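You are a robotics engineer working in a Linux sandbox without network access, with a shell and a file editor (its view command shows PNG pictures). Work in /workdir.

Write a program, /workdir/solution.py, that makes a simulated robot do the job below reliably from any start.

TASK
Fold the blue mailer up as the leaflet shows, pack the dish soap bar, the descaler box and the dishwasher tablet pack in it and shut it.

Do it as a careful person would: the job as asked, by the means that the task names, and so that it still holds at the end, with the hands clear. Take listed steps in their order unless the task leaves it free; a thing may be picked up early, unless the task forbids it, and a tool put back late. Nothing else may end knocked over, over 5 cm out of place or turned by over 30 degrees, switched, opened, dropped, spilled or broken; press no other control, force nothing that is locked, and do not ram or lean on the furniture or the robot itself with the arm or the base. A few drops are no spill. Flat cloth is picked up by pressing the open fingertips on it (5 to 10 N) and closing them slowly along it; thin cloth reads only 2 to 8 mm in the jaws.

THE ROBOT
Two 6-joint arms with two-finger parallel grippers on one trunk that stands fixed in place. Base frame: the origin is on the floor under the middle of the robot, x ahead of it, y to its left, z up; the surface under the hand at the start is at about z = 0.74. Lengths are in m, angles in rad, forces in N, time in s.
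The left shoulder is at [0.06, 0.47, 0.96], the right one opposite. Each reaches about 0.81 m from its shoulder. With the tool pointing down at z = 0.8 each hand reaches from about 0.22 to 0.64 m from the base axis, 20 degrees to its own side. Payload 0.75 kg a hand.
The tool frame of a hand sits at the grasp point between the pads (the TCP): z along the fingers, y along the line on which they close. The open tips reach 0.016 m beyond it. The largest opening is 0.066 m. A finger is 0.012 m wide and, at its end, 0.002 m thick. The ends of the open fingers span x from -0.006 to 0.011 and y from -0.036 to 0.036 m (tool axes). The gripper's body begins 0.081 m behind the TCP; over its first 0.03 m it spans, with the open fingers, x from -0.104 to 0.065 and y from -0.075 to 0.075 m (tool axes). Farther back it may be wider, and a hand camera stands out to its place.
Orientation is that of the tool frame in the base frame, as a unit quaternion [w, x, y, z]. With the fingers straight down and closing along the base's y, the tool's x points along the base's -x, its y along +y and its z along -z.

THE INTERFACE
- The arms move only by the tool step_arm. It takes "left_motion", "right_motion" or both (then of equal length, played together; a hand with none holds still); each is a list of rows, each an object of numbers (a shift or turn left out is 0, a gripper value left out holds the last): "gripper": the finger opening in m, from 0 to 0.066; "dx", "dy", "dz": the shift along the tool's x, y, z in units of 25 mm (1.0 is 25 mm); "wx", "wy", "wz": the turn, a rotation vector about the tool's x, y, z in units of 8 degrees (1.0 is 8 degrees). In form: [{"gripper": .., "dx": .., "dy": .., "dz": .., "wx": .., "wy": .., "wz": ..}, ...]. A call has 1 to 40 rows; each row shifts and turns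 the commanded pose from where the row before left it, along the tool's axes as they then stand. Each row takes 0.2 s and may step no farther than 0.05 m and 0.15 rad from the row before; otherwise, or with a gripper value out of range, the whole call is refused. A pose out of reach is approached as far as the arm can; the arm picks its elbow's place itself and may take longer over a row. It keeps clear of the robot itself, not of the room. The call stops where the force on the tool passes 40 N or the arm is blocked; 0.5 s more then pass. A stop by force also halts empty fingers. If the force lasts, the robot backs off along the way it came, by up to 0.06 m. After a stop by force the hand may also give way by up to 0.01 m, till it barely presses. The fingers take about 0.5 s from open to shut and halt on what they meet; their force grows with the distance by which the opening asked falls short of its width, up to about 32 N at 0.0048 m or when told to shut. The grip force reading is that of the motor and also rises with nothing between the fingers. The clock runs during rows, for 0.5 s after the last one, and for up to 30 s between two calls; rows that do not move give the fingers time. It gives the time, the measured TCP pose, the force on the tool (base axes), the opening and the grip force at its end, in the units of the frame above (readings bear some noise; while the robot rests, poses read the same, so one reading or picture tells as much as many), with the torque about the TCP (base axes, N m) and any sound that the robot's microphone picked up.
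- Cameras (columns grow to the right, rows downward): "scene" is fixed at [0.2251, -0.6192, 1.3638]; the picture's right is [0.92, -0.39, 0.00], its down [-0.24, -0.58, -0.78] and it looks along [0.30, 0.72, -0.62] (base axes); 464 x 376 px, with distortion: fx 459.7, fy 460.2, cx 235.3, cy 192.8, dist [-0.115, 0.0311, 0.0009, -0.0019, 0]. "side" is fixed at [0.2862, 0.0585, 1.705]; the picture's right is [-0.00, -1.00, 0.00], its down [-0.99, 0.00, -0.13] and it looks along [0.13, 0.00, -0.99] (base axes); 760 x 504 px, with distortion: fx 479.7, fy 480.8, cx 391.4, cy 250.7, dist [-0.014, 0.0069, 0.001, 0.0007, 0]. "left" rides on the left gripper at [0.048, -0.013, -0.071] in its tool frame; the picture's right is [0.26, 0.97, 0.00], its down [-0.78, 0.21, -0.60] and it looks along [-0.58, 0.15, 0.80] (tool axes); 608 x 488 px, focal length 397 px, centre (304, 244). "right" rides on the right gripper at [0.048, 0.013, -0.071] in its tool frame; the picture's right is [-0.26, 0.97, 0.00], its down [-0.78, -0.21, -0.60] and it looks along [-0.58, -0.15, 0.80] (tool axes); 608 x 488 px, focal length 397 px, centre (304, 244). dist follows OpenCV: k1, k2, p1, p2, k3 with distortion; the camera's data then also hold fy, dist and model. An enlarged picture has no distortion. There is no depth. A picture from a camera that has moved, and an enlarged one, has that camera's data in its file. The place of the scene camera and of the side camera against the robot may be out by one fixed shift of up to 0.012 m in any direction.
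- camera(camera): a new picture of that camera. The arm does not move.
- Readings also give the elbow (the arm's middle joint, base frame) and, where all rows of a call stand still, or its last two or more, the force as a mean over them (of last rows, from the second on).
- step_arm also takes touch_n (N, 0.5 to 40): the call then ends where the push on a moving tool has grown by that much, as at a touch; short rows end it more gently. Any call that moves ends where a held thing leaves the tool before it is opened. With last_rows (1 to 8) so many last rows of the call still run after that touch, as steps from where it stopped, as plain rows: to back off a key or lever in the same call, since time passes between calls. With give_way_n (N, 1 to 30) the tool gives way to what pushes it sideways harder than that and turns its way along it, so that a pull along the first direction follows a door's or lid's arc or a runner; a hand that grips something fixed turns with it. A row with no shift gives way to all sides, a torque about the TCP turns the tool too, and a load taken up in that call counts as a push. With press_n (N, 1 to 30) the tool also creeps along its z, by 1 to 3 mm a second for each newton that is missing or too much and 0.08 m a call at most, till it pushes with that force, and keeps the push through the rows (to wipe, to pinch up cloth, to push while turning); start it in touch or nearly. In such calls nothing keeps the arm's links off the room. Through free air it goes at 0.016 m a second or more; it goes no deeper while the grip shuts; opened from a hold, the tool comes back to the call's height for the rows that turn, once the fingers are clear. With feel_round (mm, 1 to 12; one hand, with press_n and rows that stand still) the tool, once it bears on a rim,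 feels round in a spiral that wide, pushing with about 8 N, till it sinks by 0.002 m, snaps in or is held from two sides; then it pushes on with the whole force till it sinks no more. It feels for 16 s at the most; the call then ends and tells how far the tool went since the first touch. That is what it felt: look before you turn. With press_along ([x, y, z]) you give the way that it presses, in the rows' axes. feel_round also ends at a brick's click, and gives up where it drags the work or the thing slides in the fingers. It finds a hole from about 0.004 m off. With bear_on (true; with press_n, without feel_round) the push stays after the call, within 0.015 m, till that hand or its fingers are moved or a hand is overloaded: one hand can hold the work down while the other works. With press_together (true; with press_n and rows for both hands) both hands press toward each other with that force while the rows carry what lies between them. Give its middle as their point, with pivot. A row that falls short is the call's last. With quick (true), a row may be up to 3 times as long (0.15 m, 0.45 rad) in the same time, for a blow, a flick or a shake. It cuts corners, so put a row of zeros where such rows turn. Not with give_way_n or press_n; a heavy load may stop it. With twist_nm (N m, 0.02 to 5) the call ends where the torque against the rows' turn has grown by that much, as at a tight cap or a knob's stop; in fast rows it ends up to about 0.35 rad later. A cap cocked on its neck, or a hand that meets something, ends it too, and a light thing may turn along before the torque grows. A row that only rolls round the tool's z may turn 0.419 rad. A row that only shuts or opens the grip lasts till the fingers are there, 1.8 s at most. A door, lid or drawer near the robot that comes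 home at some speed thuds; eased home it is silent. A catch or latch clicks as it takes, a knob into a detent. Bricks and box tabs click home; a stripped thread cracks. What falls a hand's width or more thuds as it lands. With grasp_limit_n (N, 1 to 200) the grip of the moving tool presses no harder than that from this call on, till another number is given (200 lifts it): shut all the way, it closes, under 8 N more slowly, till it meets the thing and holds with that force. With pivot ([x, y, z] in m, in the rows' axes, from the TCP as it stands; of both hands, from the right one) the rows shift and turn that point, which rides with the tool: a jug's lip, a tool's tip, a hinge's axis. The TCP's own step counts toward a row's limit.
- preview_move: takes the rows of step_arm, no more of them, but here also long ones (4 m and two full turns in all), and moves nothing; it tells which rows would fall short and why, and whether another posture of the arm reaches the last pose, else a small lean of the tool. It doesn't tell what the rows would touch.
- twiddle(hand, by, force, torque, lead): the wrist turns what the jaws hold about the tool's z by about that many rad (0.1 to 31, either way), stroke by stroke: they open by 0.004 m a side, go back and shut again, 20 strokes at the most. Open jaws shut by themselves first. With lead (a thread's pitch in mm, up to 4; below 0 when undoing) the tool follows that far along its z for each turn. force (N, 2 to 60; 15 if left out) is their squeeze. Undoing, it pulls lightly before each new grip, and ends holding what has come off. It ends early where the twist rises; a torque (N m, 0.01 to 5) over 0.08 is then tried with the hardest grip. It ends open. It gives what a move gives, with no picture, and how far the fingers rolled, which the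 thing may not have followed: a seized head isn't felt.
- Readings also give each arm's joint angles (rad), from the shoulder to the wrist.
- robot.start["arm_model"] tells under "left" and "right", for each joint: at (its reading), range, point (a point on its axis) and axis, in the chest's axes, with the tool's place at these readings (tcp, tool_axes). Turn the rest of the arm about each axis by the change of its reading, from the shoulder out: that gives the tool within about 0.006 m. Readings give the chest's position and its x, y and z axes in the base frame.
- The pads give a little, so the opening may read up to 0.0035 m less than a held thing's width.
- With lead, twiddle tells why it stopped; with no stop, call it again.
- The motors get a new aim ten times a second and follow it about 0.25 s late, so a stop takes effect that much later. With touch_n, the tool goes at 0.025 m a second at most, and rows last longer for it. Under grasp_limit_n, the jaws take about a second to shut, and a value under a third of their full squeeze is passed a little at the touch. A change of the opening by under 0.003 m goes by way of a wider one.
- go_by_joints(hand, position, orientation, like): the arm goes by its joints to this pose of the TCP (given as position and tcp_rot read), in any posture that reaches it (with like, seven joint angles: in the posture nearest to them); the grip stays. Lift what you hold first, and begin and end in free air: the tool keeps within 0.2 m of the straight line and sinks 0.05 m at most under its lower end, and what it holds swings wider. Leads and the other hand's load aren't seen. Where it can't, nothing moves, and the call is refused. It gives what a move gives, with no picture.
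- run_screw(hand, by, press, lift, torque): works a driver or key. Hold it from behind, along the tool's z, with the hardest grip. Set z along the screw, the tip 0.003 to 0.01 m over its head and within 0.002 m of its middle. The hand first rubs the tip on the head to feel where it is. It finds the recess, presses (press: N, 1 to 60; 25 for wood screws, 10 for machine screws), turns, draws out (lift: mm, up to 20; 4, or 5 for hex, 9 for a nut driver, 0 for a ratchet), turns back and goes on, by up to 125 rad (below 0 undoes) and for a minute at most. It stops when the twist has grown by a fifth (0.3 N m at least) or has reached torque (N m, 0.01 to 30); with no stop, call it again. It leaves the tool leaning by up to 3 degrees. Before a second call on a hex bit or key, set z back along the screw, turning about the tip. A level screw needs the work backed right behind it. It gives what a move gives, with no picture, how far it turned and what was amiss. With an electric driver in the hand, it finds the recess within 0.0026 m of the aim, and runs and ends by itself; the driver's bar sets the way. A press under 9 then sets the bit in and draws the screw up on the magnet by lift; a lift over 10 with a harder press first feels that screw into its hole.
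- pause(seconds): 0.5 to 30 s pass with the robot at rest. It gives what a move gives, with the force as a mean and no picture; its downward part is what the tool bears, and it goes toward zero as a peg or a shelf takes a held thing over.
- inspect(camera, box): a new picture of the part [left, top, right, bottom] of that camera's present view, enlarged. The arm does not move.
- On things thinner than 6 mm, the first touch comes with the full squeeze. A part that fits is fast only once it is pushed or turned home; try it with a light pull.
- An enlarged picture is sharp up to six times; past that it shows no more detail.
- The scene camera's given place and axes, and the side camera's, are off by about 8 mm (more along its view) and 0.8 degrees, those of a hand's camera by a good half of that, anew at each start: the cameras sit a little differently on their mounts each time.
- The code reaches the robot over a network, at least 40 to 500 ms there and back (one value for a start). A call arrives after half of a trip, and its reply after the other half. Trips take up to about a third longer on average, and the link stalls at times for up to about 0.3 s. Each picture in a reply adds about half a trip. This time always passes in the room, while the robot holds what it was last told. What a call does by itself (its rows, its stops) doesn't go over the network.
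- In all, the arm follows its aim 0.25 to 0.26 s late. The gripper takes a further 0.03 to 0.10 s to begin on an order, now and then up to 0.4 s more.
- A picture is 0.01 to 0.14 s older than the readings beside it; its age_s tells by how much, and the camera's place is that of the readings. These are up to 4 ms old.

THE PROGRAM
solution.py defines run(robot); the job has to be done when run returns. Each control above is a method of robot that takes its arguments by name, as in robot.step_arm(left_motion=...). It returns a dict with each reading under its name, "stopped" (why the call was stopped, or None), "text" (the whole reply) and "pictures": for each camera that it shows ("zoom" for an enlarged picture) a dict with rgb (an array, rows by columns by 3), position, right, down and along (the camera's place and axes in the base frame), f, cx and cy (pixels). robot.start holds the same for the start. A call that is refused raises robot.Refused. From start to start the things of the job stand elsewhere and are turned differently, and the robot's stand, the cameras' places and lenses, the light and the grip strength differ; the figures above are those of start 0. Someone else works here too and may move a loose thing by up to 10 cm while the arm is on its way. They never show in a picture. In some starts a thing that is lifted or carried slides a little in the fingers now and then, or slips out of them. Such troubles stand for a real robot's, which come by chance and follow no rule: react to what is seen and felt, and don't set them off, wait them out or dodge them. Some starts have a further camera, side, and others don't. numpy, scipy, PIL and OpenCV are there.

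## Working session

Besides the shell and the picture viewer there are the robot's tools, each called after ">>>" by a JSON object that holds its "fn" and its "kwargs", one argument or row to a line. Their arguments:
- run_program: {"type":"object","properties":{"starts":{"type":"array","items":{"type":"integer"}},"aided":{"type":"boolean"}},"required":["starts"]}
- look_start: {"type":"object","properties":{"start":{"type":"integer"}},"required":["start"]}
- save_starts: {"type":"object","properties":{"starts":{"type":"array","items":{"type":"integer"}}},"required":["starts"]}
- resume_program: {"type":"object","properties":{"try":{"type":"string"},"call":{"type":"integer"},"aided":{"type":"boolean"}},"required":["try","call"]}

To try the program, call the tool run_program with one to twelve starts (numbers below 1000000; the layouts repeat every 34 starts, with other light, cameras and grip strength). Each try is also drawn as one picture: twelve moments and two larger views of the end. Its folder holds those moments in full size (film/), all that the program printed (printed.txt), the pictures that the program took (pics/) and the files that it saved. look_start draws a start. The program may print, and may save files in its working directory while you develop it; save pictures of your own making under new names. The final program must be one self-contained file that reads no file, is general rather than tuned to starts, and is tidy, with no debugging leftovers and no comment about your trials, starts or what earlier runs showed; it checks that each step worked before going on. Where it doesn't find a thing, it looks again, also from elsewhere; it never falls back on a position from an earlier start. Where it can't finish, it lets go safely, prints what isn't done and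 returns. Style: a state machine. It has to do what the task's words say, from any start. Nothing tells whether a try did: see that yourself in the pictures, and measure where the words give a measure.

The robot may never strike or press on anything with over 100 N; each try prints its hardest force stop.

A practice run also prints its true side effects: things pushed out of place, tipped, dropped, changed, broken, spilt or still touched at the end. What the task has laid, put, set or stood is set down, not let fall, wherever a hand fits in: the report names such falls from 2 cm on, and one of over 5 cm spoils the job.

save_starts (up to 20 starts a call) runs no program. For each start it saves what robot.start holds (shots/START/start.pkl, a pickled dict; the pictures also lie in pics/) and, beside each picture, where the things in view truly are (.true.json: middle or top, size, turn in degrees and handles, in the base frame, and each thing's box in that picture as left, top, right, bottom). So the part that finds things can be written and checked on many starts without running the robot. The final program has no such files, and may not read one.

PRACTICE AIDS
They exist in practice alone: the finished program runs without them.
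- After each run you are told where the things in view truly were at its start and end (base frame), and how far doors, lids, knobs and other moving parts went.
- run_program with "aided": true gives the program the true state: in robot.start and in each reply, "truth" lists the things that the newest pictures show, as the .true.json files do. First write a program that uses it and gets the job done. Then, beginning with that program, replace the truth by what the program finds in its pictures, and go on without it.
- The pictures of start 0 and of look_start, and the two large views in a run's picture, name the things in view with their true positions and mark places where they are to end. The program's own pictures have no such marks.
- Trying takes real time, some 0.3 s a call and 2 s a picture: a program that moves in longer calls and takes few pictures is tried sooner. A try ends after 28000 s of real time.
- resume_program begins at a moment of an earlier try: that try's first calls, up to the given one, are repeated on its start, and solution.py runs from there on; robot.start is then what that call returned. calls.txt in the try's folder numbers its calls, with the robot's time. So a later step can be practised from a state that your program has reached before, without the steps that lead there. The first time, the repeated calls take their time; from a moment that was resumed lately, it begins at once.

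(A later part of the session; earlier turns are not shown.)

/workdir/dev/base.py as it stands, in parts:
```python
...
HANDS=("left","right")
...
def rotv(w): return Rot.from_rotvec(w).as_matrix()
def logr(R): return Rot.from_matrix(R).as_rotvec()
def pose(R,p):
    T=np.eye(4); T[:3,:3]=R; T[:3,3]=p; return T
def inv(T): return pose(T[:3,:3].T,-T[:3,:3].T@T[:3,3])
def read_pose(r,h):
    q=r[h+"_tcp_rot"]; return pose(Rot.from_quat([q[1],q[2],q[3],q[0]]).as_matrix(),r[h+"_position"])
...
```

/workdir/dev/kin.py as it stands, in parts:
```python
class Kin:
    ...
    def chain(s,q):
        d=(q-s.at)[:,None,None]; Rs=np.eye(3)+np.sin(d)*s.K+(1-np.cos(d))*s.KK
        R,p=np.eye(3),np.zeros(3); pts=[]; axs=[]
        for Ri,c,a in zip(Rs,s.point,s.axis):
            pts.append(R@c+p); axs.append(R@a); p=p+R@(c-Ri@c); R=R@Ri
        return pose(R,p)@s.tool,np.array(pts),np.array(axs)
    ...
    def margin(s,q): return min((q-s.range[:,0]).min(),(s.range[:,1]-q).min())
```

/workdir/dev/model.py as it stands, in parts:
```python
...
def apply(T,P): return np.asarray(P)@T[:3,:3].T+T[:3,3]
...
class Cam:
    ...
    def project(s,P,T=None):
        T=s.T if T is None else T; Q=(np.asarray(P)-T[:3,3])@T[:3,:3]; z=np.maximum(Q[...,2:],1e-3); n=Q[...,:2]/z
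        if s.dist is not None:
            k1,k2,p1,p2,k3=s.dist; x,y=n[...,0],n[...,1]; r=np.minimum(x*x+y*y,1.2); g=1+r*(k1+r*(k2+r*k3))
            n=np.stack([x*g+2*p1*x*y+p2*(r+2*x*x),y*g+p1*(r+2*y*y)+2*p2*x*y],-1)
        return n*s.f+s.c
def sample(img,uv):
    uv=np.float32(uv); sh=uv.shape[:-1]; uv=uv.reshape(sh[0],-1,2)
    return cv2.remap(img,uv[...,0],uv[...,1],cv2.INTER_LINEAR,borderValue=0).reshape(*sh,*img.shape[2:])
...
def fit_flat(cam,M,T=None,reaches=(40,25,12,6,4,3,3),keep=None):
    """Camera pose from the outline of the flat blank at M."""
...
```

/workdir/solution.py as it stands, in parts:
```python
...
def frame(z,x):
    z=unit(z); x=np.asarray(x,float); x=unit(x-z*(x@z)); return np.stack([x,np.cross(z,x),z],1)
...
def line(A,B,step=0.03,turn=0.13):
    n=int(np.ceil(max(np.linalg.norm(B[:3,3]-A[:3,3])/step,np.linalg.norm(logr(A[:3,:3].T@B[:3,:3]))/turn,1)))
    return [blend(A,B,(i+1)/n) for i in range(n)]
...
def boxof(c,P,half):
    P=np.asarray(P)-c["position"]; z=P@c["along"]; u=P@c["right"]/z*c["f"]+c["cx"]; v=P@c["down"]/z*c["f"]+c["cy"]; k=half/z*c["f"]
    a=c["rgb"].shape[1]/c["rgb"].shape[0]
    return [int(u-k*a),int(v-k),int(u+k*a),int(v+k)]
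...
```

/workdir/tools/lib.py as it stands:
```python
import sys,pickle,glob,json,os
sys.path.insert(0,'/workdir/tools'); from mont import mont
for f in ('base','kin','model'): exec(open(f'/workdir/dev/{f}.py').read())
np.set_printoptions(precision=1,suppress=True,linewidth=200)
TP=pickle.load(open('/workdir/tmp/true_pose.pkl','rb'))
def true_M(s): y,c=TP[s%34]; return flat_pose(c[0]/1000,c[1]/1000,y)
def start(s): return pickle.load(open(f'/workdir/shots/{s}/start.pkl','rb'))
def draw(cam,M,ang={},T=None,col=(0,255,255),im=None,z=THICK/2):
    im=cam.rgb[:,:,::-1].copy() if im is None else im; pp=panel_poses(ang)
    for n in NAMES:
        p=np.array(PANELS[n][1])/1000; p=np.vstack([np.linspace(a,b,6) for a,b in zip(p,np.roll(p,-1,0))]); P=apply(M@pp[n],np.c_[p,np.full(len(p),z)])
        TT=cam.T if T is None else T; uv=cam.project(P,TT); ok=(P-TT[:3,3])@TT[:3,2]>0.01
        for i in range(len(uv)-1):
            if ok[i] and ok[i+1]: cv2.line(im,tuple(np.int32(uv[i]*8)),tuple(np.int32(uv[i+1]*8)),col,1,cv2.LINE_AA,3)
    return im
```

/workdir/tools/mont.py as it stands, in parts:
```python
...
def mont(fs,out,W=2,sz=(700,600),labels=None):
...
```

View /workdir/tmp/a.png

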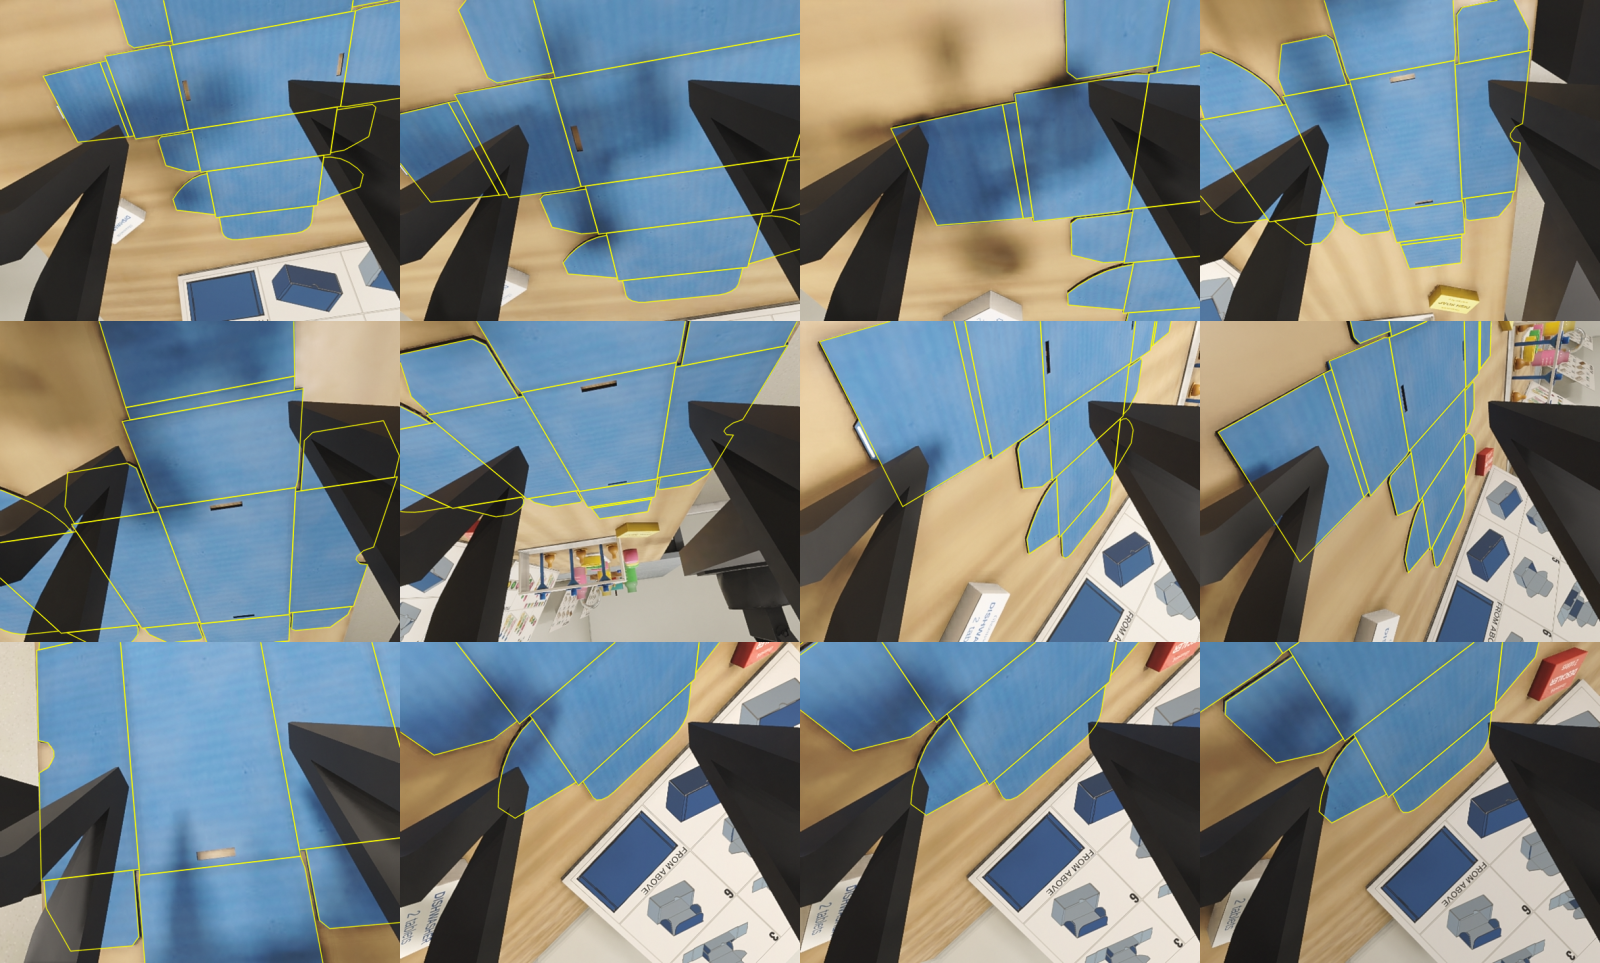

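```bash
cd /workdir; cat > tmp/t.py <<'E'
exec(open('/workdir/tools/lib.py').read())
from scipy.optimize import least_squares
for s in (22,12):
  M=true_M(s); st=start(s)
  for h in HANDS:
    K=Kin(st,h); D=[]
    for l in pickle.load(open(f'runs/006_start{s}/log.pkl','rb')):
        if 'pic' not in l or l['cam']!=h: continue
        cam=Cam(l['pic']); T,n,e=fit_flat(cam,M); R=read_pose(l['r'],h); X=inv(R)@cam.T
        q=np.array(l['r'][h+'_joint angles'])[Kin.USED]; q,_=K.ik(R,q); qc,_=K.ik(l['cmd'][h],q); D.append((q,X,T,qc))
    def grav(q):
        T,pts,axs=K.chain(q); out=np.zeros(6)
        for c,m,last in (((pts[1]+pts[2])/2,0.8,1),((pts[2]+pts[4])/2,0.7,2),(pts[4]+0.09*T[:3,2],0.9,4),(apply(T,[-0.07,0,-0.12]),0.1,5)):
            for j in range(last+1): out[j]+=np.cross(c-pts[j],[0,0,-9.8*m])@axs[j]
        return out
    for mode in (0,1,2):
        def res(p):
            o=[]
            for q,X,T,qc in D:
                qq=q+p[:6]+(p[12:18]*grav(q) if mode>0 else 0)+(p[18:24]*np.clip((qc-q)/0.003,-1,1) if mode>1 else 0)
                A=K.fk(qq)@pose(rotv(p[9:12]),p[6:9]); B=T@inv(X); o+=[*(A[:3,3]-B[:3,3])*1e3,*np.degrees(logr(A[:3,:3]@B[:3,:3].T))*2]
            return np.r_[o,p[:6]/0.2,p[6:9]/0.01,p[9:12]/0.02,p[12:]/0.02]
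        r=least_squares(res,np.zeros(24)); p=r.x; f=r.fun[:6*len(D)].reshape(-1,6)
        print(s,h,mode,'off',np.degrees(p[:6]),'mount',p[6:9]*1e3,np.degrees(p[9:12]),'sag',np.degrees(p[12:18]).round(1),'bl',np.degrees(p[18:]),'rms',np.sqrt((f**2).mean(0)))
    print(np.degrees([qc-q for q,_,_,qc in D[:9]]).T.round(1))
E
python3 tmp/t.py
```

```text
22 left 0 off [-1.  -0.1  0.1  2.   0.4 -2.6] mount [ 0.9  1.8 -3. ] [-0.7 -0.2  0. ] sag [0. 0. 0. 0. 0. 0.] bl [0. 0. 0. 0. 0. 0.] rms [0.5 0.4 0.4 0.2 0.2 0.3]
22 left 1 off [-0.9  0.1 -0.1  2.   0.4 -2.5] mount [ 1.   1.7 -3.2] [-0.6 -0.2  0. ] sag [ 0.  -0.   0.1  0.2  0.2  0.1] bl [0. 0. 0. 0. 0. 0.] rms [0.4 0.4 0.3 0.3 0.2 0.3]
22 left 2 off [-0.9  0.2 -0.1  2.1  0.4 -2.6] mount [ 0.8  1.6 -3.2] [-0.6 -0.2  0. ] sag [-0.  -0.1  0.1  0.4  0.2  0. ] bl [ 0.  -0.   0.  -0.1  0.  -0. ] rms [0.4 0.4 0.2 0.2 0.2 0.3]
[[ 0.1  0.  -0.3 -0.3  0.2 -0.1 -0.6 -0.4  0.4]
 [ 0.4  0.6 -0.8 -0.2  0.6 -0.8  0.9  1.   0.8]
 [-0.8  0.4  0.7 -0.6  0.6  0.8  0.5  0.7 -0.7]
 [ 0.7  0.9  1.1  0.7  0.6  1.9  0.4  0.5  0.1]
 [ 0.1 -0.6 -0.4  0.2 -0.5 -0.2  0.5  0.6  0.5]
 [-0.1 -0.2 -1.5 -0.7 -0.3 -1.3 -0.3 -0.9  0.7]]
22 right 0 off [-0.2  0.2 -0.4  0.2  0.7 -4.2] mount [-0.1 -1.9 -4.6] [-0.6  0.3 -0. ] sag [0. 0. 0. 0. 0. 0.] bl [0. 0. 0. 0. 0. 0.] rms [0.5 0.4 0.5 0.3 0.4 0.3]
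22 right 1 off [-0.1  0.6 -0.7  0.2  0.7 -4.2] mount [-0.1 -1.8 -4.8] [-0.6  0.2 -0. ] sag [ 0.  -0.1  0.1 -0.1 -0.1  0.1] bl [0. 0. 0. 0. 0. 0.] rms [0.4 0.3 0.4 0.3 0.5 0.3]
22 right 2 off [-0.2  0.7 -0.7  0.2  0.7 -4.2] mount [ 0.  -1.8 -4.8] [-0.6  0.3 -0. ] sag [ 0.  -0.1  0.1 -0.1 -0.1  0.1] bl [-0.   0.  -0.  -0.1 -0.  -0.1] rms [0.4 0.2 0.4 0.3 0.4 0.3]
[[-0.   0.  -0.1 -0.3 -0.2 -0.4 -0.5 -0.7  0.5]
 [ 0.7  0.7 -0.6  0.5  0.5 -0.8  0.1  1.   0.6]
 [ 0.1  0.5  0.5 -0.5  0.8  0.7  0.5  0.8 -0.3]
 [ 0.1  0.2  0.1  0.1 -0.1  0.8 -0.2  0.5  0.9]
 [-0.4 -0.5 -0.3 -0.1 -0.5 -0.1 -0.3  0.5 -0.2]
 [ 0.3  0.1  0.  -0.3 -0.1 -0.5  0.6 -1.2 -0.4]]
12 left 0 off [ 0.4  1.2 -1.6 -4.5  3.  -3.3] mount [-3.6 -3.3 -4.5] [-0.1  0.1  0. ] sag [0. 0. 0. 0. 0. 0.] bl [0. 0. 0. 0. 0. 0.] rms [0.5 1.2 0.8 0.7 1.1 0.5]
12 left 1 off [ 0.4  1.9 -2.  -4.5  2.9 -3.3] mount [-3.4 -3.4 -5. ] [-0.1  0.2  0. ] sag [-0.  -0.1  0.1 -0.5 -0.3  0.3] bl [0. 0. 0. 0. 0. 0.] rms [0.5 1.2 0.7 0.7 1.1 0.5]
12 left 2 off [ 0.4  1.7 -1.7 -4.5  3.  -3.3] mount [-3.5 -3.4 -4.6] [-0.1  0.2  0. ] sag [-0.  -0.1  0.  -0.6 -0.4  0.2] bl [ 0.1 -0.  -0.  -0.  -0.1  0. ] rms [0.5 1.1 0.7 0.7 1.1 0.4]
[[-0.2 -0.1 -0.3 -0.1 -0.  -0.2 -0.5 -0.7  0.3]
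 [ 0.4  0.2 -1.3  0.4  0.5 -0.8 -0.   0.9  0.6]
 [-0.9  0.6  1.7 -0.5  0.6  0.9  0.9  0.7 -0.3]
 [ 0.5  0.5  0.6  0.2  0.3  2.4  0.9 -0.1  0.8]
 [ 0.2 -0.2 -1.1 -0.1 -0.6 -0.3  0.7  0.6  0.5]
 [-0.2 -0.3 -1.1 -0.6 -0.6 -2.  -0.5 -0.8 -0.2]]
12 right 0 off [-1.3  0.1 -0.2  1.7  2.2  0.1] mount [ 1.3 -2.2  1.1] [0.  0.4 0. ] sag [0. 0. 0. 0. 0. 0.] bl [0. 0. 0. 0. 0. 0.] rms [1.  0.6 0.5 0.5 0.8 0.5]
12 right 1 off [-1.3  0.5 -0.6  1.6  2.1  0.2] mount [ 1.4 -2.1  0.3] [-0.   0.4  0. ] sag [-0.  -0.   0.1 -0.7 -0.3  0.2] bl [0. 0. 0. 0. 0. 0.] rms [0.9 0.6 0.4 0.5 0.8 0.5]
12 right 2 off [-1.3  0.6 -0.7  1.4  2.1  0.3] mount [ 1.3 -1.9  0.3] [-0.1  0.3  0. ] sag [-0.  -0.1  0.2 -0.5 -0.3  0.2] bl [ 0.1 -0.   0.   0.3 -0.   0.2] rms [0.7 0.5 0.4 0.4 0.7 0.7]
[[ 0.1  0.1 -0.2 -0.6 -0.4 -0.3 -0.4 -1.   0.4]
 [-0.4  0.6 -0.9 -0.3  0.9 -0.3  0.7  0.8  0.6]
 [ 0.6  0.5  0.8 -0.7  0.4  0.4  0.5  0.7 -0.4]
 [ 0.3  0.4  0.4  0.6  0.5  0.6  0.1 -0.4 -0.2]
 [-0.3 -0.6 -0.2  0.2 -0.2  0.  -0.1  0.3  0.2]
 [ 0.2  0.1 -0.8 -1.3 -0.9 -0.1  0.6 -0.6  0.7]]
```

```bash
cd /workdir; cat > tmp/t.py <<'E'
exec(open('/workdir/tools/lib.py').read())
st=start(22); K=Kin(st,'right'); off=np.radians([-0.2,0.2,-0.4,0.2,0.7,-4.2])
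L=[l for l in pickle.load(open('runs/005_start22/log.pkl','rb')) if 'pic' in l]
cam=Cam(L[0]['pic']); T,n,e=fit_flat(cam,true_M(22)); print(n,e,(T[:3,3]-cam.T[:3,3])*1e3); corr=T@inv(cam.T)
ims=[]
for i,mode,val in ((5,'yz',-0.006),(11,'yz',-0.006),(8,'xz',None),(14,'xz',0)):
    l=L[i]; cam=Cam(l['pic']); R=read_pose(l['r'],'right'); q,_=K.ik(R,np.array(l['r']['right_joint angles'])[Kin.USED]); A=K.fk(q+off); C=corr@cam.T
    v=inv(A)@C; print(v[:3,3]*1e3)
    if val is None: val=0.033*np.sign(v[1,3])
    a=np.arange(-0.11,0.09,0.00025); z=np.arange(-0.16,0.03,0.00025); Aa,Z=np.meshgrid(a,z)
    P=np.stack([0*Aa+val,Aa,Z],-1) if mode=='yz' else np.stack([Aa,0*Aa+val,Z],-1)
    im=sample(cam.rgb,cam.project(apply(A,P),C))[:,:,::-1]; im=(255*(im/255.)**0.7).astype('u1').copy()
    for g in np.arange(-0.1,0.09,0.02):
        u=int(round((g+0.11)/0.00025)); im[::3,u]=(0,0,255); cv2.putText(im,str(int(round(g*1e3))),(u,12),0,0.45,(255,0,0))
    for g in np.arange(-0.14,0.03,0.02):
        u=int(round((g+0.16)/0.00025)); im[u,::3]=(0,0,255); cv2.putText(im,str(int(round(g*1e3))),(0,u),0,0.45,(255,0,0))
    ims.append(im)
mont(ims,'tmp/a.png',2,(800,760))
for s in (22,12):
  for h in HANDS:
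    K=Kin(start(s),h); X=[];Y=[]
    for l in pickle.load(open(f'runs/006_start{s}/log.pkl','rb')):
        if 'pic' in l: continue
        R=read_pose(l['r'],h); q,_=K.ik(R,np.array(l['r'][h+'_joint angles'])[Kin.USED]); qc,_=K.ik(l['cmd'][h],q)
        if np.abs(qc-q).max()>0.03: continue
        X.append(qc-q); Y.append(K.jac(q)[1].T@np.r_[l['r'][h+'_force'],l['r'][h+'_moment']])
    X=np.array(X);Y=np.array(Y); print(s,h,len(X),(X*Y).sum(0)/(X*X).sum(0),np.round([np.corrcoef(X[:,j],Y[:,j])[0,1]*10 for j in range(6)],1))
E
python3 tmp/t.py
```

```text
558 0.21733353378502474 [  4.7  -2.1 -12.4]
[-652.1  124.8  289.8]
[-648.6  119.8  294.5]
[115.1 649.  295.2]
[115.6 650.2 292.8]
22 left 22 [  2.1 -19.6 -18.7   4.   -8.7  -1.6] [-0.1 -6.  -5.2  1.   0.9 -3.7]
22 right 10 [  6.8 -44.8 -65.1   5.8  20.9  -2.6] [ 1.9 -8.8 -8.9  2.7  3.4 -6.5]
12 left 22 [  5.8 -21.3 -47.   -3.   12.3  -0.7] [ 1.9 -4.1 -5.9 -1.1  2.3  1.3]
12 right 10 [ 11.4 -24.4 -52.5   5.   23.3  -2.6] [ 4.6 -7.1 -8.  -0.9  3.8 -8.2]
```

View /workdir/tmp/a.png

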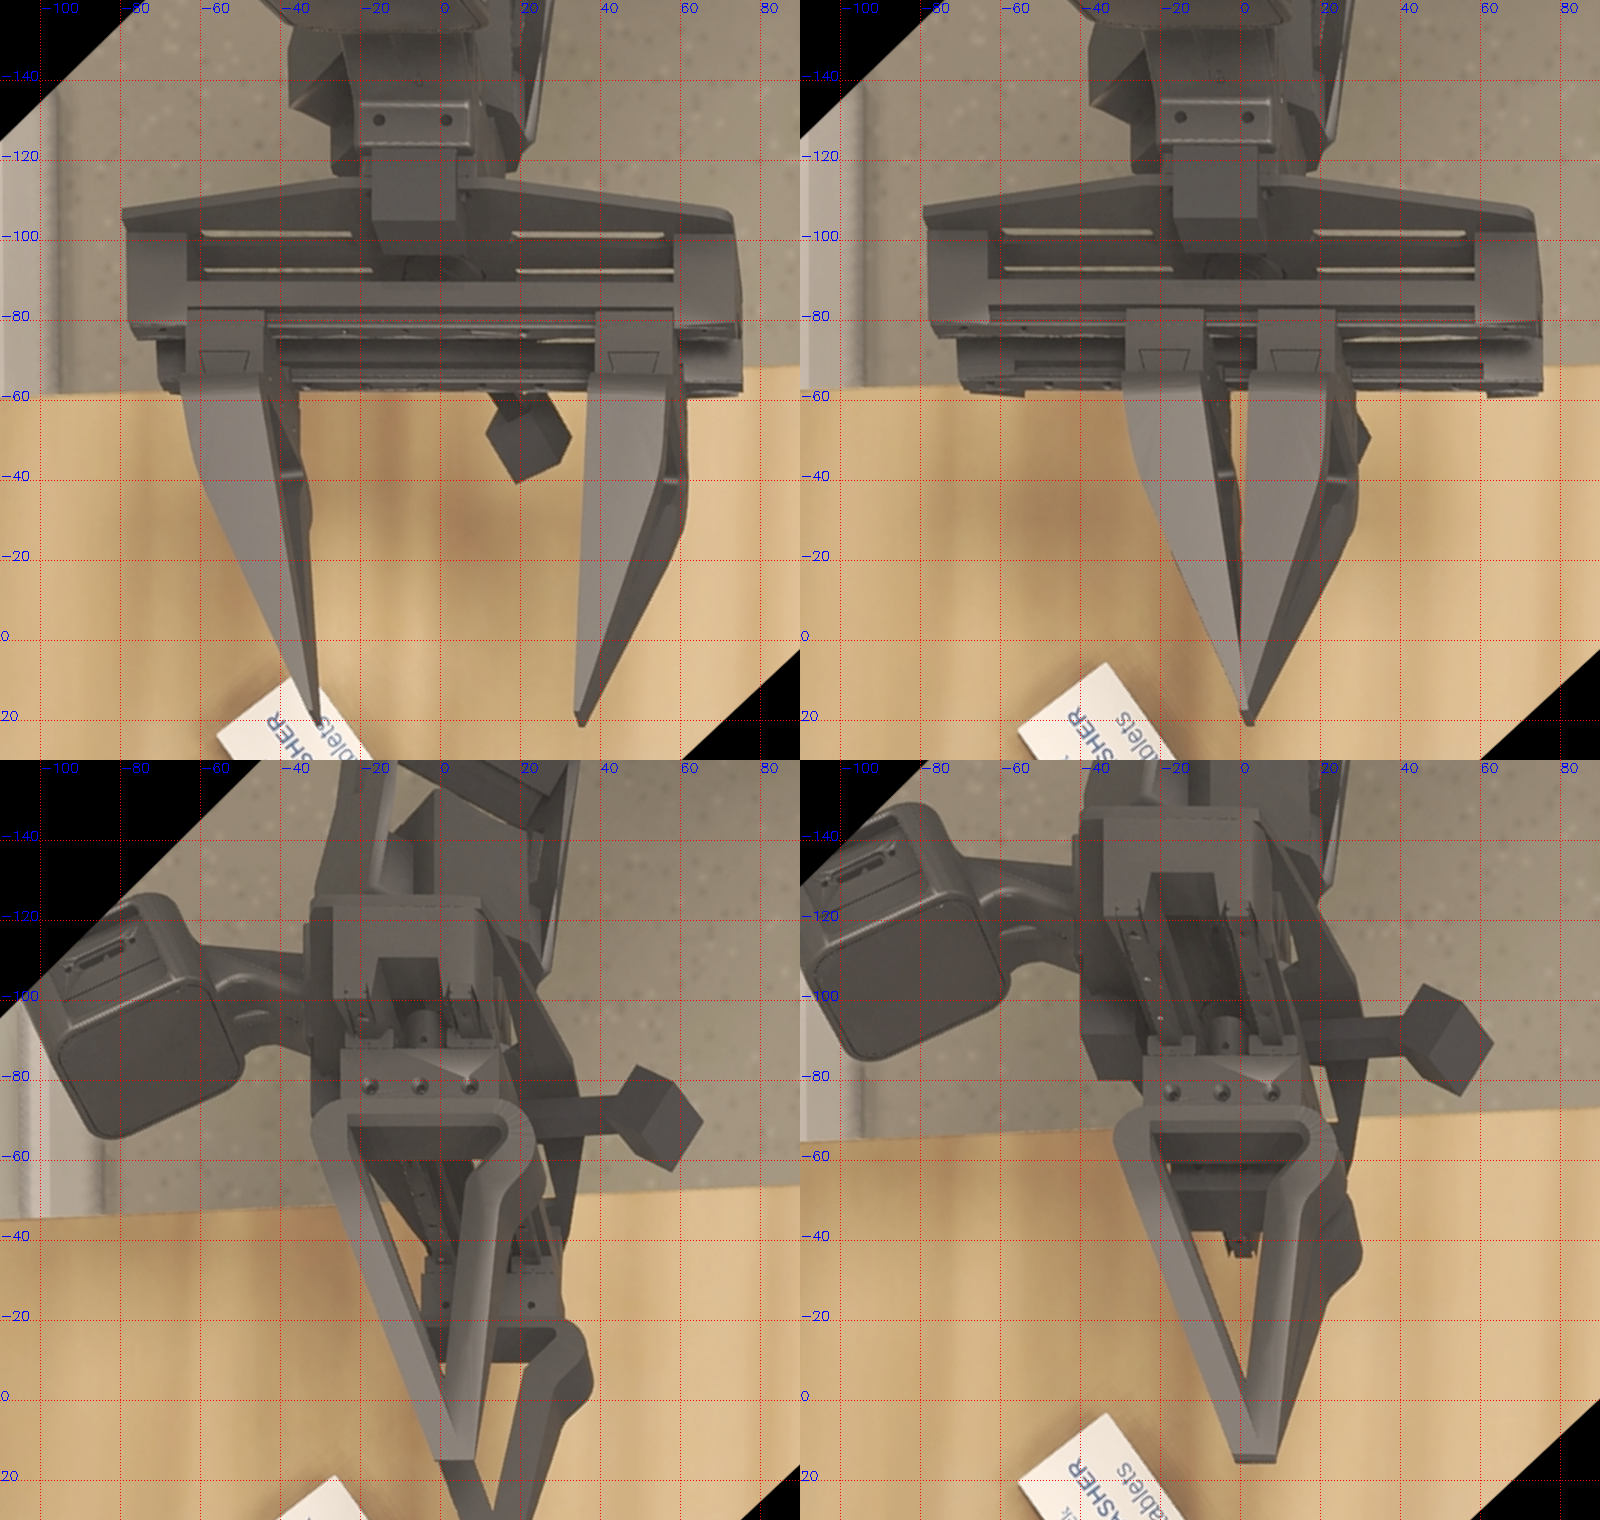

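```bash
cd /workdir
cat > dev/arm.py <<'E'
LAG=np.radians([0.2,0.65,0.6,0.35,0.3,0.4])
STIFF=np.array([43,100,100,10,37,10.])
class Arm:
    """One arm: what it reads, where it truly is and what it was last told."""
    def __init__(s,start,hand):
        s.hand=hand; s.kin=Kin(start,hand); s.off=np.zeros(6); s.gain=np.zeros(6); s.mount=np.eye(4); s.mid=np.radians([50,25,110,0,45,0])
        s.read(start); s.resync(); s.load=np.zeros(3)
    def read(s,r):
        s.q,_=s.kin.ik(read_pose(r,s.hand),np.array(r[s.hand+"_joint angles"])[Kin.USED])
        s.force=np.array(r[s.hand+"_force"]); s.opening=r[s.hand+"_opening"]
    def resync(s): s.qc=s.q.copy(); s.qd=s.q.copy(); s.side=np.zeros(6); s.trim=np.zeros(6)
    def real(s,q): return q+s.off+s.gain*(q-s.mid)
    def at(s,q): return s.kin.fk(s.real(q))
    @property
    def T(s): return s.at(s.q)
    @property
    def aim(s): return s.at(s.qd)
    def solve(s,T,q):
        r,e=s.kin.ik(T,s.real(q)); return (r-s.off+s.gain*s.mid)/(1+s.gain),e
    def joints(s,path):
        q=s.qd; out=[]
        for T in path:
            q,e=s.solve(T,q)
            if e>1e-3 or s.kin.margin(q)<0.03: raise RuntimeError(f"{s.hand} out of reach {np.round(T[:3,3],3)} {np.degrees(q).round()}")
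            out.append(q)
        return out
    def rows(s,qs,load=None):
        out=[]; f0=s.load; f1=f0 if load is None else np.asarray(load,float); A=s.kin.fk(s.qc)
        for i,q in enumerate(qs):
            s.side=np.clip(s.side+(q-s.qd)/0.002,-1,1); s.qd=q; s.load=f0+(f1-f0)*(i+1)/len(qs)
            s.qc=q+LAG*s.side+s.trim+s.kin.jac(q)[1][:3].T@s.load/STIFF
            B=s.kin.fk(s.qc); D=inv(A)@B; A=B
            out.append(dict(zip(("dx","dy","dz","wx","wy","wz"),map(float,[*D[:3,3]/0.025,*logr(D[:3,:3])/np.radians(8)]))))
        return out
def dense(qs,arm,step,turn):
    out=[]; a=arm.qd
    for b in qs:
        D=inv(arm.kin.fk(a))@arm.kin.fk(b)
        n=int(np.ceil(max(np.linalg.norm(D[:3,3])/step,np.linalg.norm(logr(D[:3,:3]))/turn,np.abs(b-a).max()/0.25,0.99)))
        out+=[a+(b-a)*(i+1)/n for i in range(n)]; a=b
    return out
class Body:
    def __init__(s,robot):
        s.robot=robot; s.r=robot.start; s.arm={h:Arm(robot.start,h) for h in HANDS}; s.log=[]
    def take(s,r):
        s.r=r
        for a in s.arm.values(): a.read(r)
    def run(s,qs,grip={},load={},step=0.03,turn=0.11,**kw):
        qs={h:dense(v,s.arm[h],step,turn) for h,v in qs.items()}; n=max(map(len,qs.values())); rows={}
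        for h,v in qs.items():
            rows[h+"_motion"]=s.arm[h].rows(v+[v[-1]]*(n-len(v)),load.get(h))
            if h in grip: rows[h+"_motion"][0]["gripper"]=grip[h]
        for i in range(0,n,40):
            s.take(s.robot.step_arm(**{k:v[i:i+40] for k,v in rows.items()},**kw))
            if s.r["stopped"]:
                print("STOP",s.r["stopped"])
                for h in qs: s.arm[h].resync()
                break
        s.log.append(dict(q={h:(a.q,a.qd,a.qc) for h,a in s.arm.items()},r={k:v for k,v in s.r.items() if k!="pictures"}))
    def move(s,paths,step=0.02,**kw):
        qs={}
        for h,p in paths.items():
            a=s.arm[h]; A=a.aim; full=[]
            for B in (p if isinstance(p,list) else [p]): full+=line(A,B,step,0.1); A=B
            qs[h]=a.joints(full)
        s.run(qs,**kw)
    def swing(s,targets,**kw):
        qs={}
        for h,T in targets.items():
            a=s.arm[h]; qs[h]=[best_joints(a,T)]
        s.run(qs,**kw)
    def settle(s,*hands,n=2):
        for _ in range(n):
            todo=[h for h in hands if np.linalg.norm(s.arm[h].T[:3,3]-s.arm[h].aim[:3,3])>0.001]
            if not todo: break
            for h in todo:
                a=s.arm[h]; e=a.qd-a.q; big=np.abs(e)>0.0012
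                new=np.where(big,np.sign(e),0); a.trim=a.trim+np.where(big&(new*a.side>0.9),e,0); a.side=new
            s.run({h:[s.arm[h].qd] for h in todo})
    def pic(s,cam,box=None,label=""):
        r=s.robot.camera(camera=cam) if box is None else s.robot.inspect(camera=cam,box=box)
        p=r["pictures"][cam if box is None else "zoom"]
        s.log.append(dict(cam=cam,pic=p,label=label,T={h:a.T for h,a in s.arm.items()},q={h:(a.q,a.qd,a.qc) for h,a in s.arm.items()},g={h:a.opening for h,a in s.arm.items()},truth=r.get("truth")))
        return p
    def save(s): pickle.dump(s.log,open("log.pkl","wb"))
def best_joints(a,T):
    best=None
    for roll in (0,1.3,-1.3):
        for spin in (0,2,-2):
            q,e=a.solve(T,np.array([0.9,0.4,1.8,roll,0.9,spin]))
            if q[4]<0: q=q+[0,0,0,np.pi,-2*q[4],np.pi]
            q[[3,5]]=(q[[3,5]]+np.pi)%(2*np.pi)-np.pi; q,e=a.solve(T,q)
            if e<1e-3 and a.kin.margin(q)>0.03: return q
    raise RuntimeError(f"{a.hand} cannot reach {np.round(T[:3,3],3)} {np.degrees(q).round()}")
TIP=np.array([0.0035,0,0.016])
def tool(tip,z,x,dy=0.0):
    """Tool pose with the fingertip (dy to the side, for an open hand) at tip; mm."""
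    R=frame(z,x); return pose(R,np.asarray(tip,float)/1000-R@(TIP+[0,dy/1000,0]))
def sd(a): return np.sin(np.radians(a))
def cd(a): return np.cos(np.radians(a))
E
cat > dev/x.py <<'E'
np.set_printoptions(precision=1,suppress=True,linewidth=200)
class X(Body):
    def __init__(s,robot):
        super().__init__(robot)
        s.arm["left"].off=np.radians([-1.0,-0.1,0.1,2.0,0.4,-2.6]); s.arm["right"].off=np.radians([-0.2,0.2,-0.4,0.2,0.7,-4.2])
        s.W=pose(rotv([0,0,YAW22]),[*C22,0.74]); s.cams=pickle.loads(CAMS)
    def tip(s,h,dy=0): return apply(inv(s.W)@s.arm[h].T,TIP+[0,dy/1000,0])*1000
    def snap(s,label,P=(0,0,30),half=130,cam="scene",dy=0):
        c=s.cams[cam]; box=boxof(c,apply(s.W,np.array(P)/1000),half/1000); s.pic(cam,box,label); s.say(label,s.log[-1]["truth"],dy)
    def say(s,label,truth=None,dy=0):
        o=[]
        for t in truth or []:
            n=t["name"][12:]
            if t["name"]=="blue mailer": o.insert(0,"M%s y%d t%d"%(np.round(apply(inv(s.W),t["centre"])*1000).astype(int),t["yaw"]+90,t["tilt"]))
            elif "now" in t and abs(t["now"])>=1: o.append(n.replace("left ","L").replace("right ","R").replace(" wall","").replace("wall ","").replace("lid wing","wing")+"=%d"%t["now"])
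        print(label,"L",s.tip("left"),s.arm["left"].force,"R",s.tip("right",dy),s.arm["right"].force,"|"," ".join(sorted(o)))
    def mv(s,step=0.02,grip={},load={},opts={},**p): s.move({h:[s.W@T for T in (v if isinstance(v,list) else [v])] for h,v in p.items()},step,grip=grip,load=load,**opts)
    def sw(s,grip={},**p): s.swing({h:s.W@T for h,T in p.items()},grip=grip)
def run(robot):
    b=X(robot)
    try: go(b)
    finally: b.save()
E
cat > tools/mk.py <<'E'
import sys,pickle,numpy as np
TP=pickle.load(open('/workdir/tmp/true_pose.pkl','rb')); st=pickle.load(open('/workdir/shots/22/start.pkl','rb'))
cams={k:{**v,'rgb':np.zeros((v['rgb'].shape[0]//8,v['rgb'].shape[1]//8,0),'u1')} for k,v in st['pictures'].items()}
src=''.join(open(f'/workdir/dev/{f}.py').read() for f in ('base','kin','model','arm','x'))
src+=f"YAW22={TP[22][0]}; C22={[float(v) for v in TP[22][1]/1000]}; CAMS={pickle.dumps(cams)!r}\n"+open(sys.argv[1]).read()
open('/workdir/solution.py','w').write(src)
E
cat > tools/show.py <<'E'
import sys,pickle,glob,os
sys.path.insert(0,'/workdir/tools'); from mont import mont
d=sorted(glob.glob('/workdir/runs/*'),key=os.path.getmtime)[-1]
W=int(sys.argv[1]) if len(sys.argv)>1 else 4
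L=[l for l in pickle.load(open(d+'/log.pkl','rb')) if 'pic' in l]
if len(sys.argv)>2: L=eval('L['+sys.argv[2]+']')
w=min(1600//W,600)
mont([l['pic']['rgb'][:,:,::-1] for l in L],'/workdir/tmp/a.png',W,(w,int(w*0.81)),[l['label'] for l in L]); print(d,len(L))
E
cat > dev/e3.py <<'E'
def go(b):
    hold=lambda z: tool([0,30,z],[0,-0.15,-1],[-1,0,0])
    e=40; sc=lambda y,z,e=e: tool([-22,y,z],[0,cd(e),-sd(e)],[-1,0,0],-34)
    b.sw(left=hold(60),right=sc(-240,60),grip={"left":0.04})
    b.say("up",dy=-34); b.mv(left=hold(8),right=sc(-225,8)); b.say("low",dy=-34); b.settle("left","right"); b.say("settled",dy=-34)
    for z in (5,2,-1,-6,-12,-18):
        b.mv(left=hold(z),step=0.003); b.say(f"hold{z}",dy=-34)
    P=(0,-170,20)
    for y,z in ((-222,3),(-222,0),(-222,-2),(-216,-2),(-212,-2),(-208,-2),(-204,2),(-200,8),(-194,16),(-184,28),(-170,40),(-150,50)):
        b.mv(right=sc(y,z),step=0.003); b.snap(f"{y},{z}",P,90,dy=-34)
    b.mv(right=sc(-240,60)); b.snap("off",P,90)
E
python3 tools/mk.py dev/e3.py
```

```text
(no output)
```

>>> {"fn": "run_program", "kwargs": {
  "starts": [22],
  "aided": true
}}

```text
start 22: the program crashed; ended at 0 s after 1 calls; force stops 0; side effects: none; picture: runs/007_start22/film.png
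truly, at the start (base frame, m): blue mailer middle [0.305, 0.025, 0.741], turned -91.0 degrees; dish soap bar middle [0.287, 0.337, 0.749], turned -31.0 degrees; blue mailer inside top [0.309, 0.025, 0.743], turned -91.0 degrees; descaler box middle [0.521, 0.192, 0.748], turned -110.0 degrees; dishwasher tablet pack middle [0.476, -0.189, 0.748], turned -54.0 degrees; vent tube middle [0.442, 0.425, 0.8], turned -90.0 degrees; vent tube middle [0.372, 0.425, 0.8], turned -90.0 degrees; vent tube middle [0.512, 0.425, 0.8], turned -90.0 degrees; blue mailer right wall top middle [0.303, -0.125, 0.741], turned to -0.0 degrees (shut 90.0, open 0.0); blue mailer right outer wall middle [0.304, -0.09, 0.741], turned to -0.0 degrees (shut 90.0, open 0.0); blue mailer right back ear middle [0.379, -0.075, 0.741], turned to 0.0 degrees (shut 90.0, open 0.0); blue mailer right inner wall middle [0.303, -0.159, 0.741], turned to -0.0 degrees (shut 90.0, open 0.0); blue mailer right front ear middle [0.229, -0.074, 0.741], turned to -0.0 degrees (shut 90.0, open 0.0); blue mailer right lid wing middle [0.456, -0.071, 0.741], turned to 0.0 degrees (shut 90.0, open 0.0); blue mailer back wall middle [0.382, 0.024, 0.741], turned to -0.0 degrees (shut 90.0, open 0.0); blue mailer front wall middle [0.228, 0.026, 0.741], turned to 0.0 degrees (shut 90.0, open 0.0)
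truly, at the end (base frame, m): blue mailer middle [0.305, 0.025, 0.741], turned -91.0 degrees; dish soap bar middle [0.287, 0.337, 0.749], turned -31.0 degrees; blue mailer inside top [0.309, 0.025, 0.743], turned -91.0 degrees; descaler box middle [0.521, 0.192, 0.748], turned -110.0 degrees; dishwasher tablet pack middle [0.476, -0.189, 0.748], turned -54.0 degrees; vent tube middle [0.442, 0.425, 0.8], turned -90.0 degrees; vent tube middle [0.372, 0.425, 0.8], turned -90.0 degrees; vent tube middle [0.512, 0.425, 0.8], turned -90.0 degrees; blue mailer right wall top middle [0.303, -0.125, 0.741], turned to -0.0 degrees (shut 90.0, open 0.0); blue mailer right outer wall middle [0.304, -0.09, 0.741], turned to -0.0 degrees (shut 90.0, open 0.0); blue mailer right back ear middle [0.379, -0.075, 0.741], turned to 0.0 degrees (shut 90.0, open 0.0); blue mailer right inner wall middle [0.303, -0.159, 0.741], turned to -0.0 degrees (shut 90.0, open 0.0); blue mailer right front ear middle [0.229, -0.074, 0.741], turned to -0.0 degrees (shut 90.0, open 0.0); blue mailer right lid wing middle [0.456, -0.071, 0.741], turned to 0.0 degrees (shut 90.0, open 0.0); blue mailer back wall middle [0.382, 0.024, 0.741], turned to -0.0 degrees (shut 90.0, open 0.0); blue mailer front wall middle [0.228, 0.026, 0.741], turned to 0.0 degrees (shut 90.0, open 0.0)
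truly, parts that move: blue mailer right wall top turns from 90 (shut) to 0 (open) degrees: -0 at the start, -0 to -0 on the way, -0 at the end; blue mailer right outer wall turns from 90 (shut) to 0 (open) degrees: -0 at the start, -0 to -0 on the way, -0 at the end; blue mailer right back ear turns from 90 (shut) to 0 (open) degrees: 0 at the start, 0 to 0 on the way, 0 at the end; blue mailer right inner wall turns from 90 (shut) to 0 (open) degrees: -0 at the start, -0 to -0 on the way, -0 at the end; blue mailer right front ear turns from 90 (shut) to 0 (open) degrees: -0 at the start, -0 to -0 on the way, -0 at the end; blue mailer right lid wing turns from 90 (shut) to 0 (open) degrees: 0 at the start, 0 to 0 on the way, 0 at the end; blue mailer back wall turns from 90 (shut) to 0 (open) degrees: -0 at the start, -0 to -0 on the way, -0 at the end; blue mailer front wall turns from 90 (shut) to 0 (open) degrees: 0 at the start, 0 to 0 on the way, 0 at the end
Traceback (most recent call last):
  File "solution.py", line 278, in run
    try: go(b)
         ~~^^^
  File "solution.py", line 284, in go
    b.sw(left=hold(60),right=sc(-240,60),grip={"left":0.04})
    ~~~~^^^^^^^^^^^^^^^^^^^^^^^^^^^^^^^^^^^^^^^^^^^^^^^^^^^^
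  File "solution.py", line 275, in sw
    def sw(s,grip={},**p): s.swing({h:s.W@T for h,T in p.items()},grip=grip)
                           ~~~~~~~^^^^^^^^^^^^^^^^^^^^^^^^^^^^^^^^^^^^^^^^^^
  File "solution.py", line 228, in swing
    s.run(qs,**kw)
    ~~~~~^^^^^^^^^
  File "solution.py", line 211, in run
    s.take(s.robot.step_arm(**{k:v[i:i+40] for k,v in rows.items()},**kw))
           ~~~~~~~~~~~~~~~~^^^^^^^^^^^^^^^^^^^^^^^^^^^^^^^^^^^^^^^^^^^^^^
Refused: row 1 steps farther than a row can; nothing moved
```

```bash
cd /workdir; python3 tools/show.py 5; head -c 1500 $(ls -dt runs/* | head -1)/printed.txt
```

```text
Traceback (most recent call last):
  File "solution.py", line 278, in run
    try: go(b)
         ~~^^^
  File "solution.py", line 284, in go
    b.sw(left=hold(60),right=sc(-240,60),grip={"left":0.04})
    ~~~~^^^^^^^^^^^^^^^^^^^^^^^^^^^^^^^^^^^^^^^^^^^^^^^^^^^^
  File "solution.py", line 275, in sw
    def sw(s,grip={},**p): s.swing({h:s.W@T for h,T in p.items()},grip=grip)
                           ~~~~~~~^^^^^^^^^^^^^^^^^^^^^^^^^^^^^^^^^^^^^^^^^^
  File "solution.py", line 228, in swing
    s.run(qs,**kw)
    ~~~~~^^^^^^^^^
  File "solution.py", line 211, in run
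    s.take(s.robot.step_arm(**{k:v[i:i+40] for k,v in rows.items()},**kw))
           ~~~~~~~~~~~~~~~~^^^^^^^^^^^^^^^^^^^^^^^^^^^^^^^^^^^^^^^^^^^^^^
Refused: row 1 steps farther than a row can; nothing movedTraceback (most recent call last):
  File "/workdir/tools/show.py", line 8, in <module>
    mont([l['pic']['rgb'][:,:,::-1] for l in L],'/workdir/tmp/a.png',W,(w,int(w*0.81)),[l['label'] for l in L]); print(d,len(L))
    ~~~~^^^^^^^^^^^^^^^^^^^^^^^^^^^^^^^^^^^^^^^^^^^^^^^^^^^^^^^^^^^^^^^^^^^^^^^^^^^^^^^^^^^^^^^^^^^^^^^^^^^^^^^
  File "/workdir/tools/mont.py", line 11, in mont
    cv2.imwrite(out,np.vstack([np.hstack(t[i:i+W]) for i in range(0,len(t),W)]))
                    ~~~~~~~~~^^^^^^^^^^^^^^^^^^^^^^^^^^^^^^^^^^^^^^^^^^^^^^^^^^
    return _nx.concatenate(arrs, 0, dtype=dtype, casting=casting)
           ~~~~~~~~~~~~~~~^^^^^^^^^^^^^^^^^^^^^^^^^^^^^^^^^^^^^^^
ValueError: need at least one array to concatenate
```

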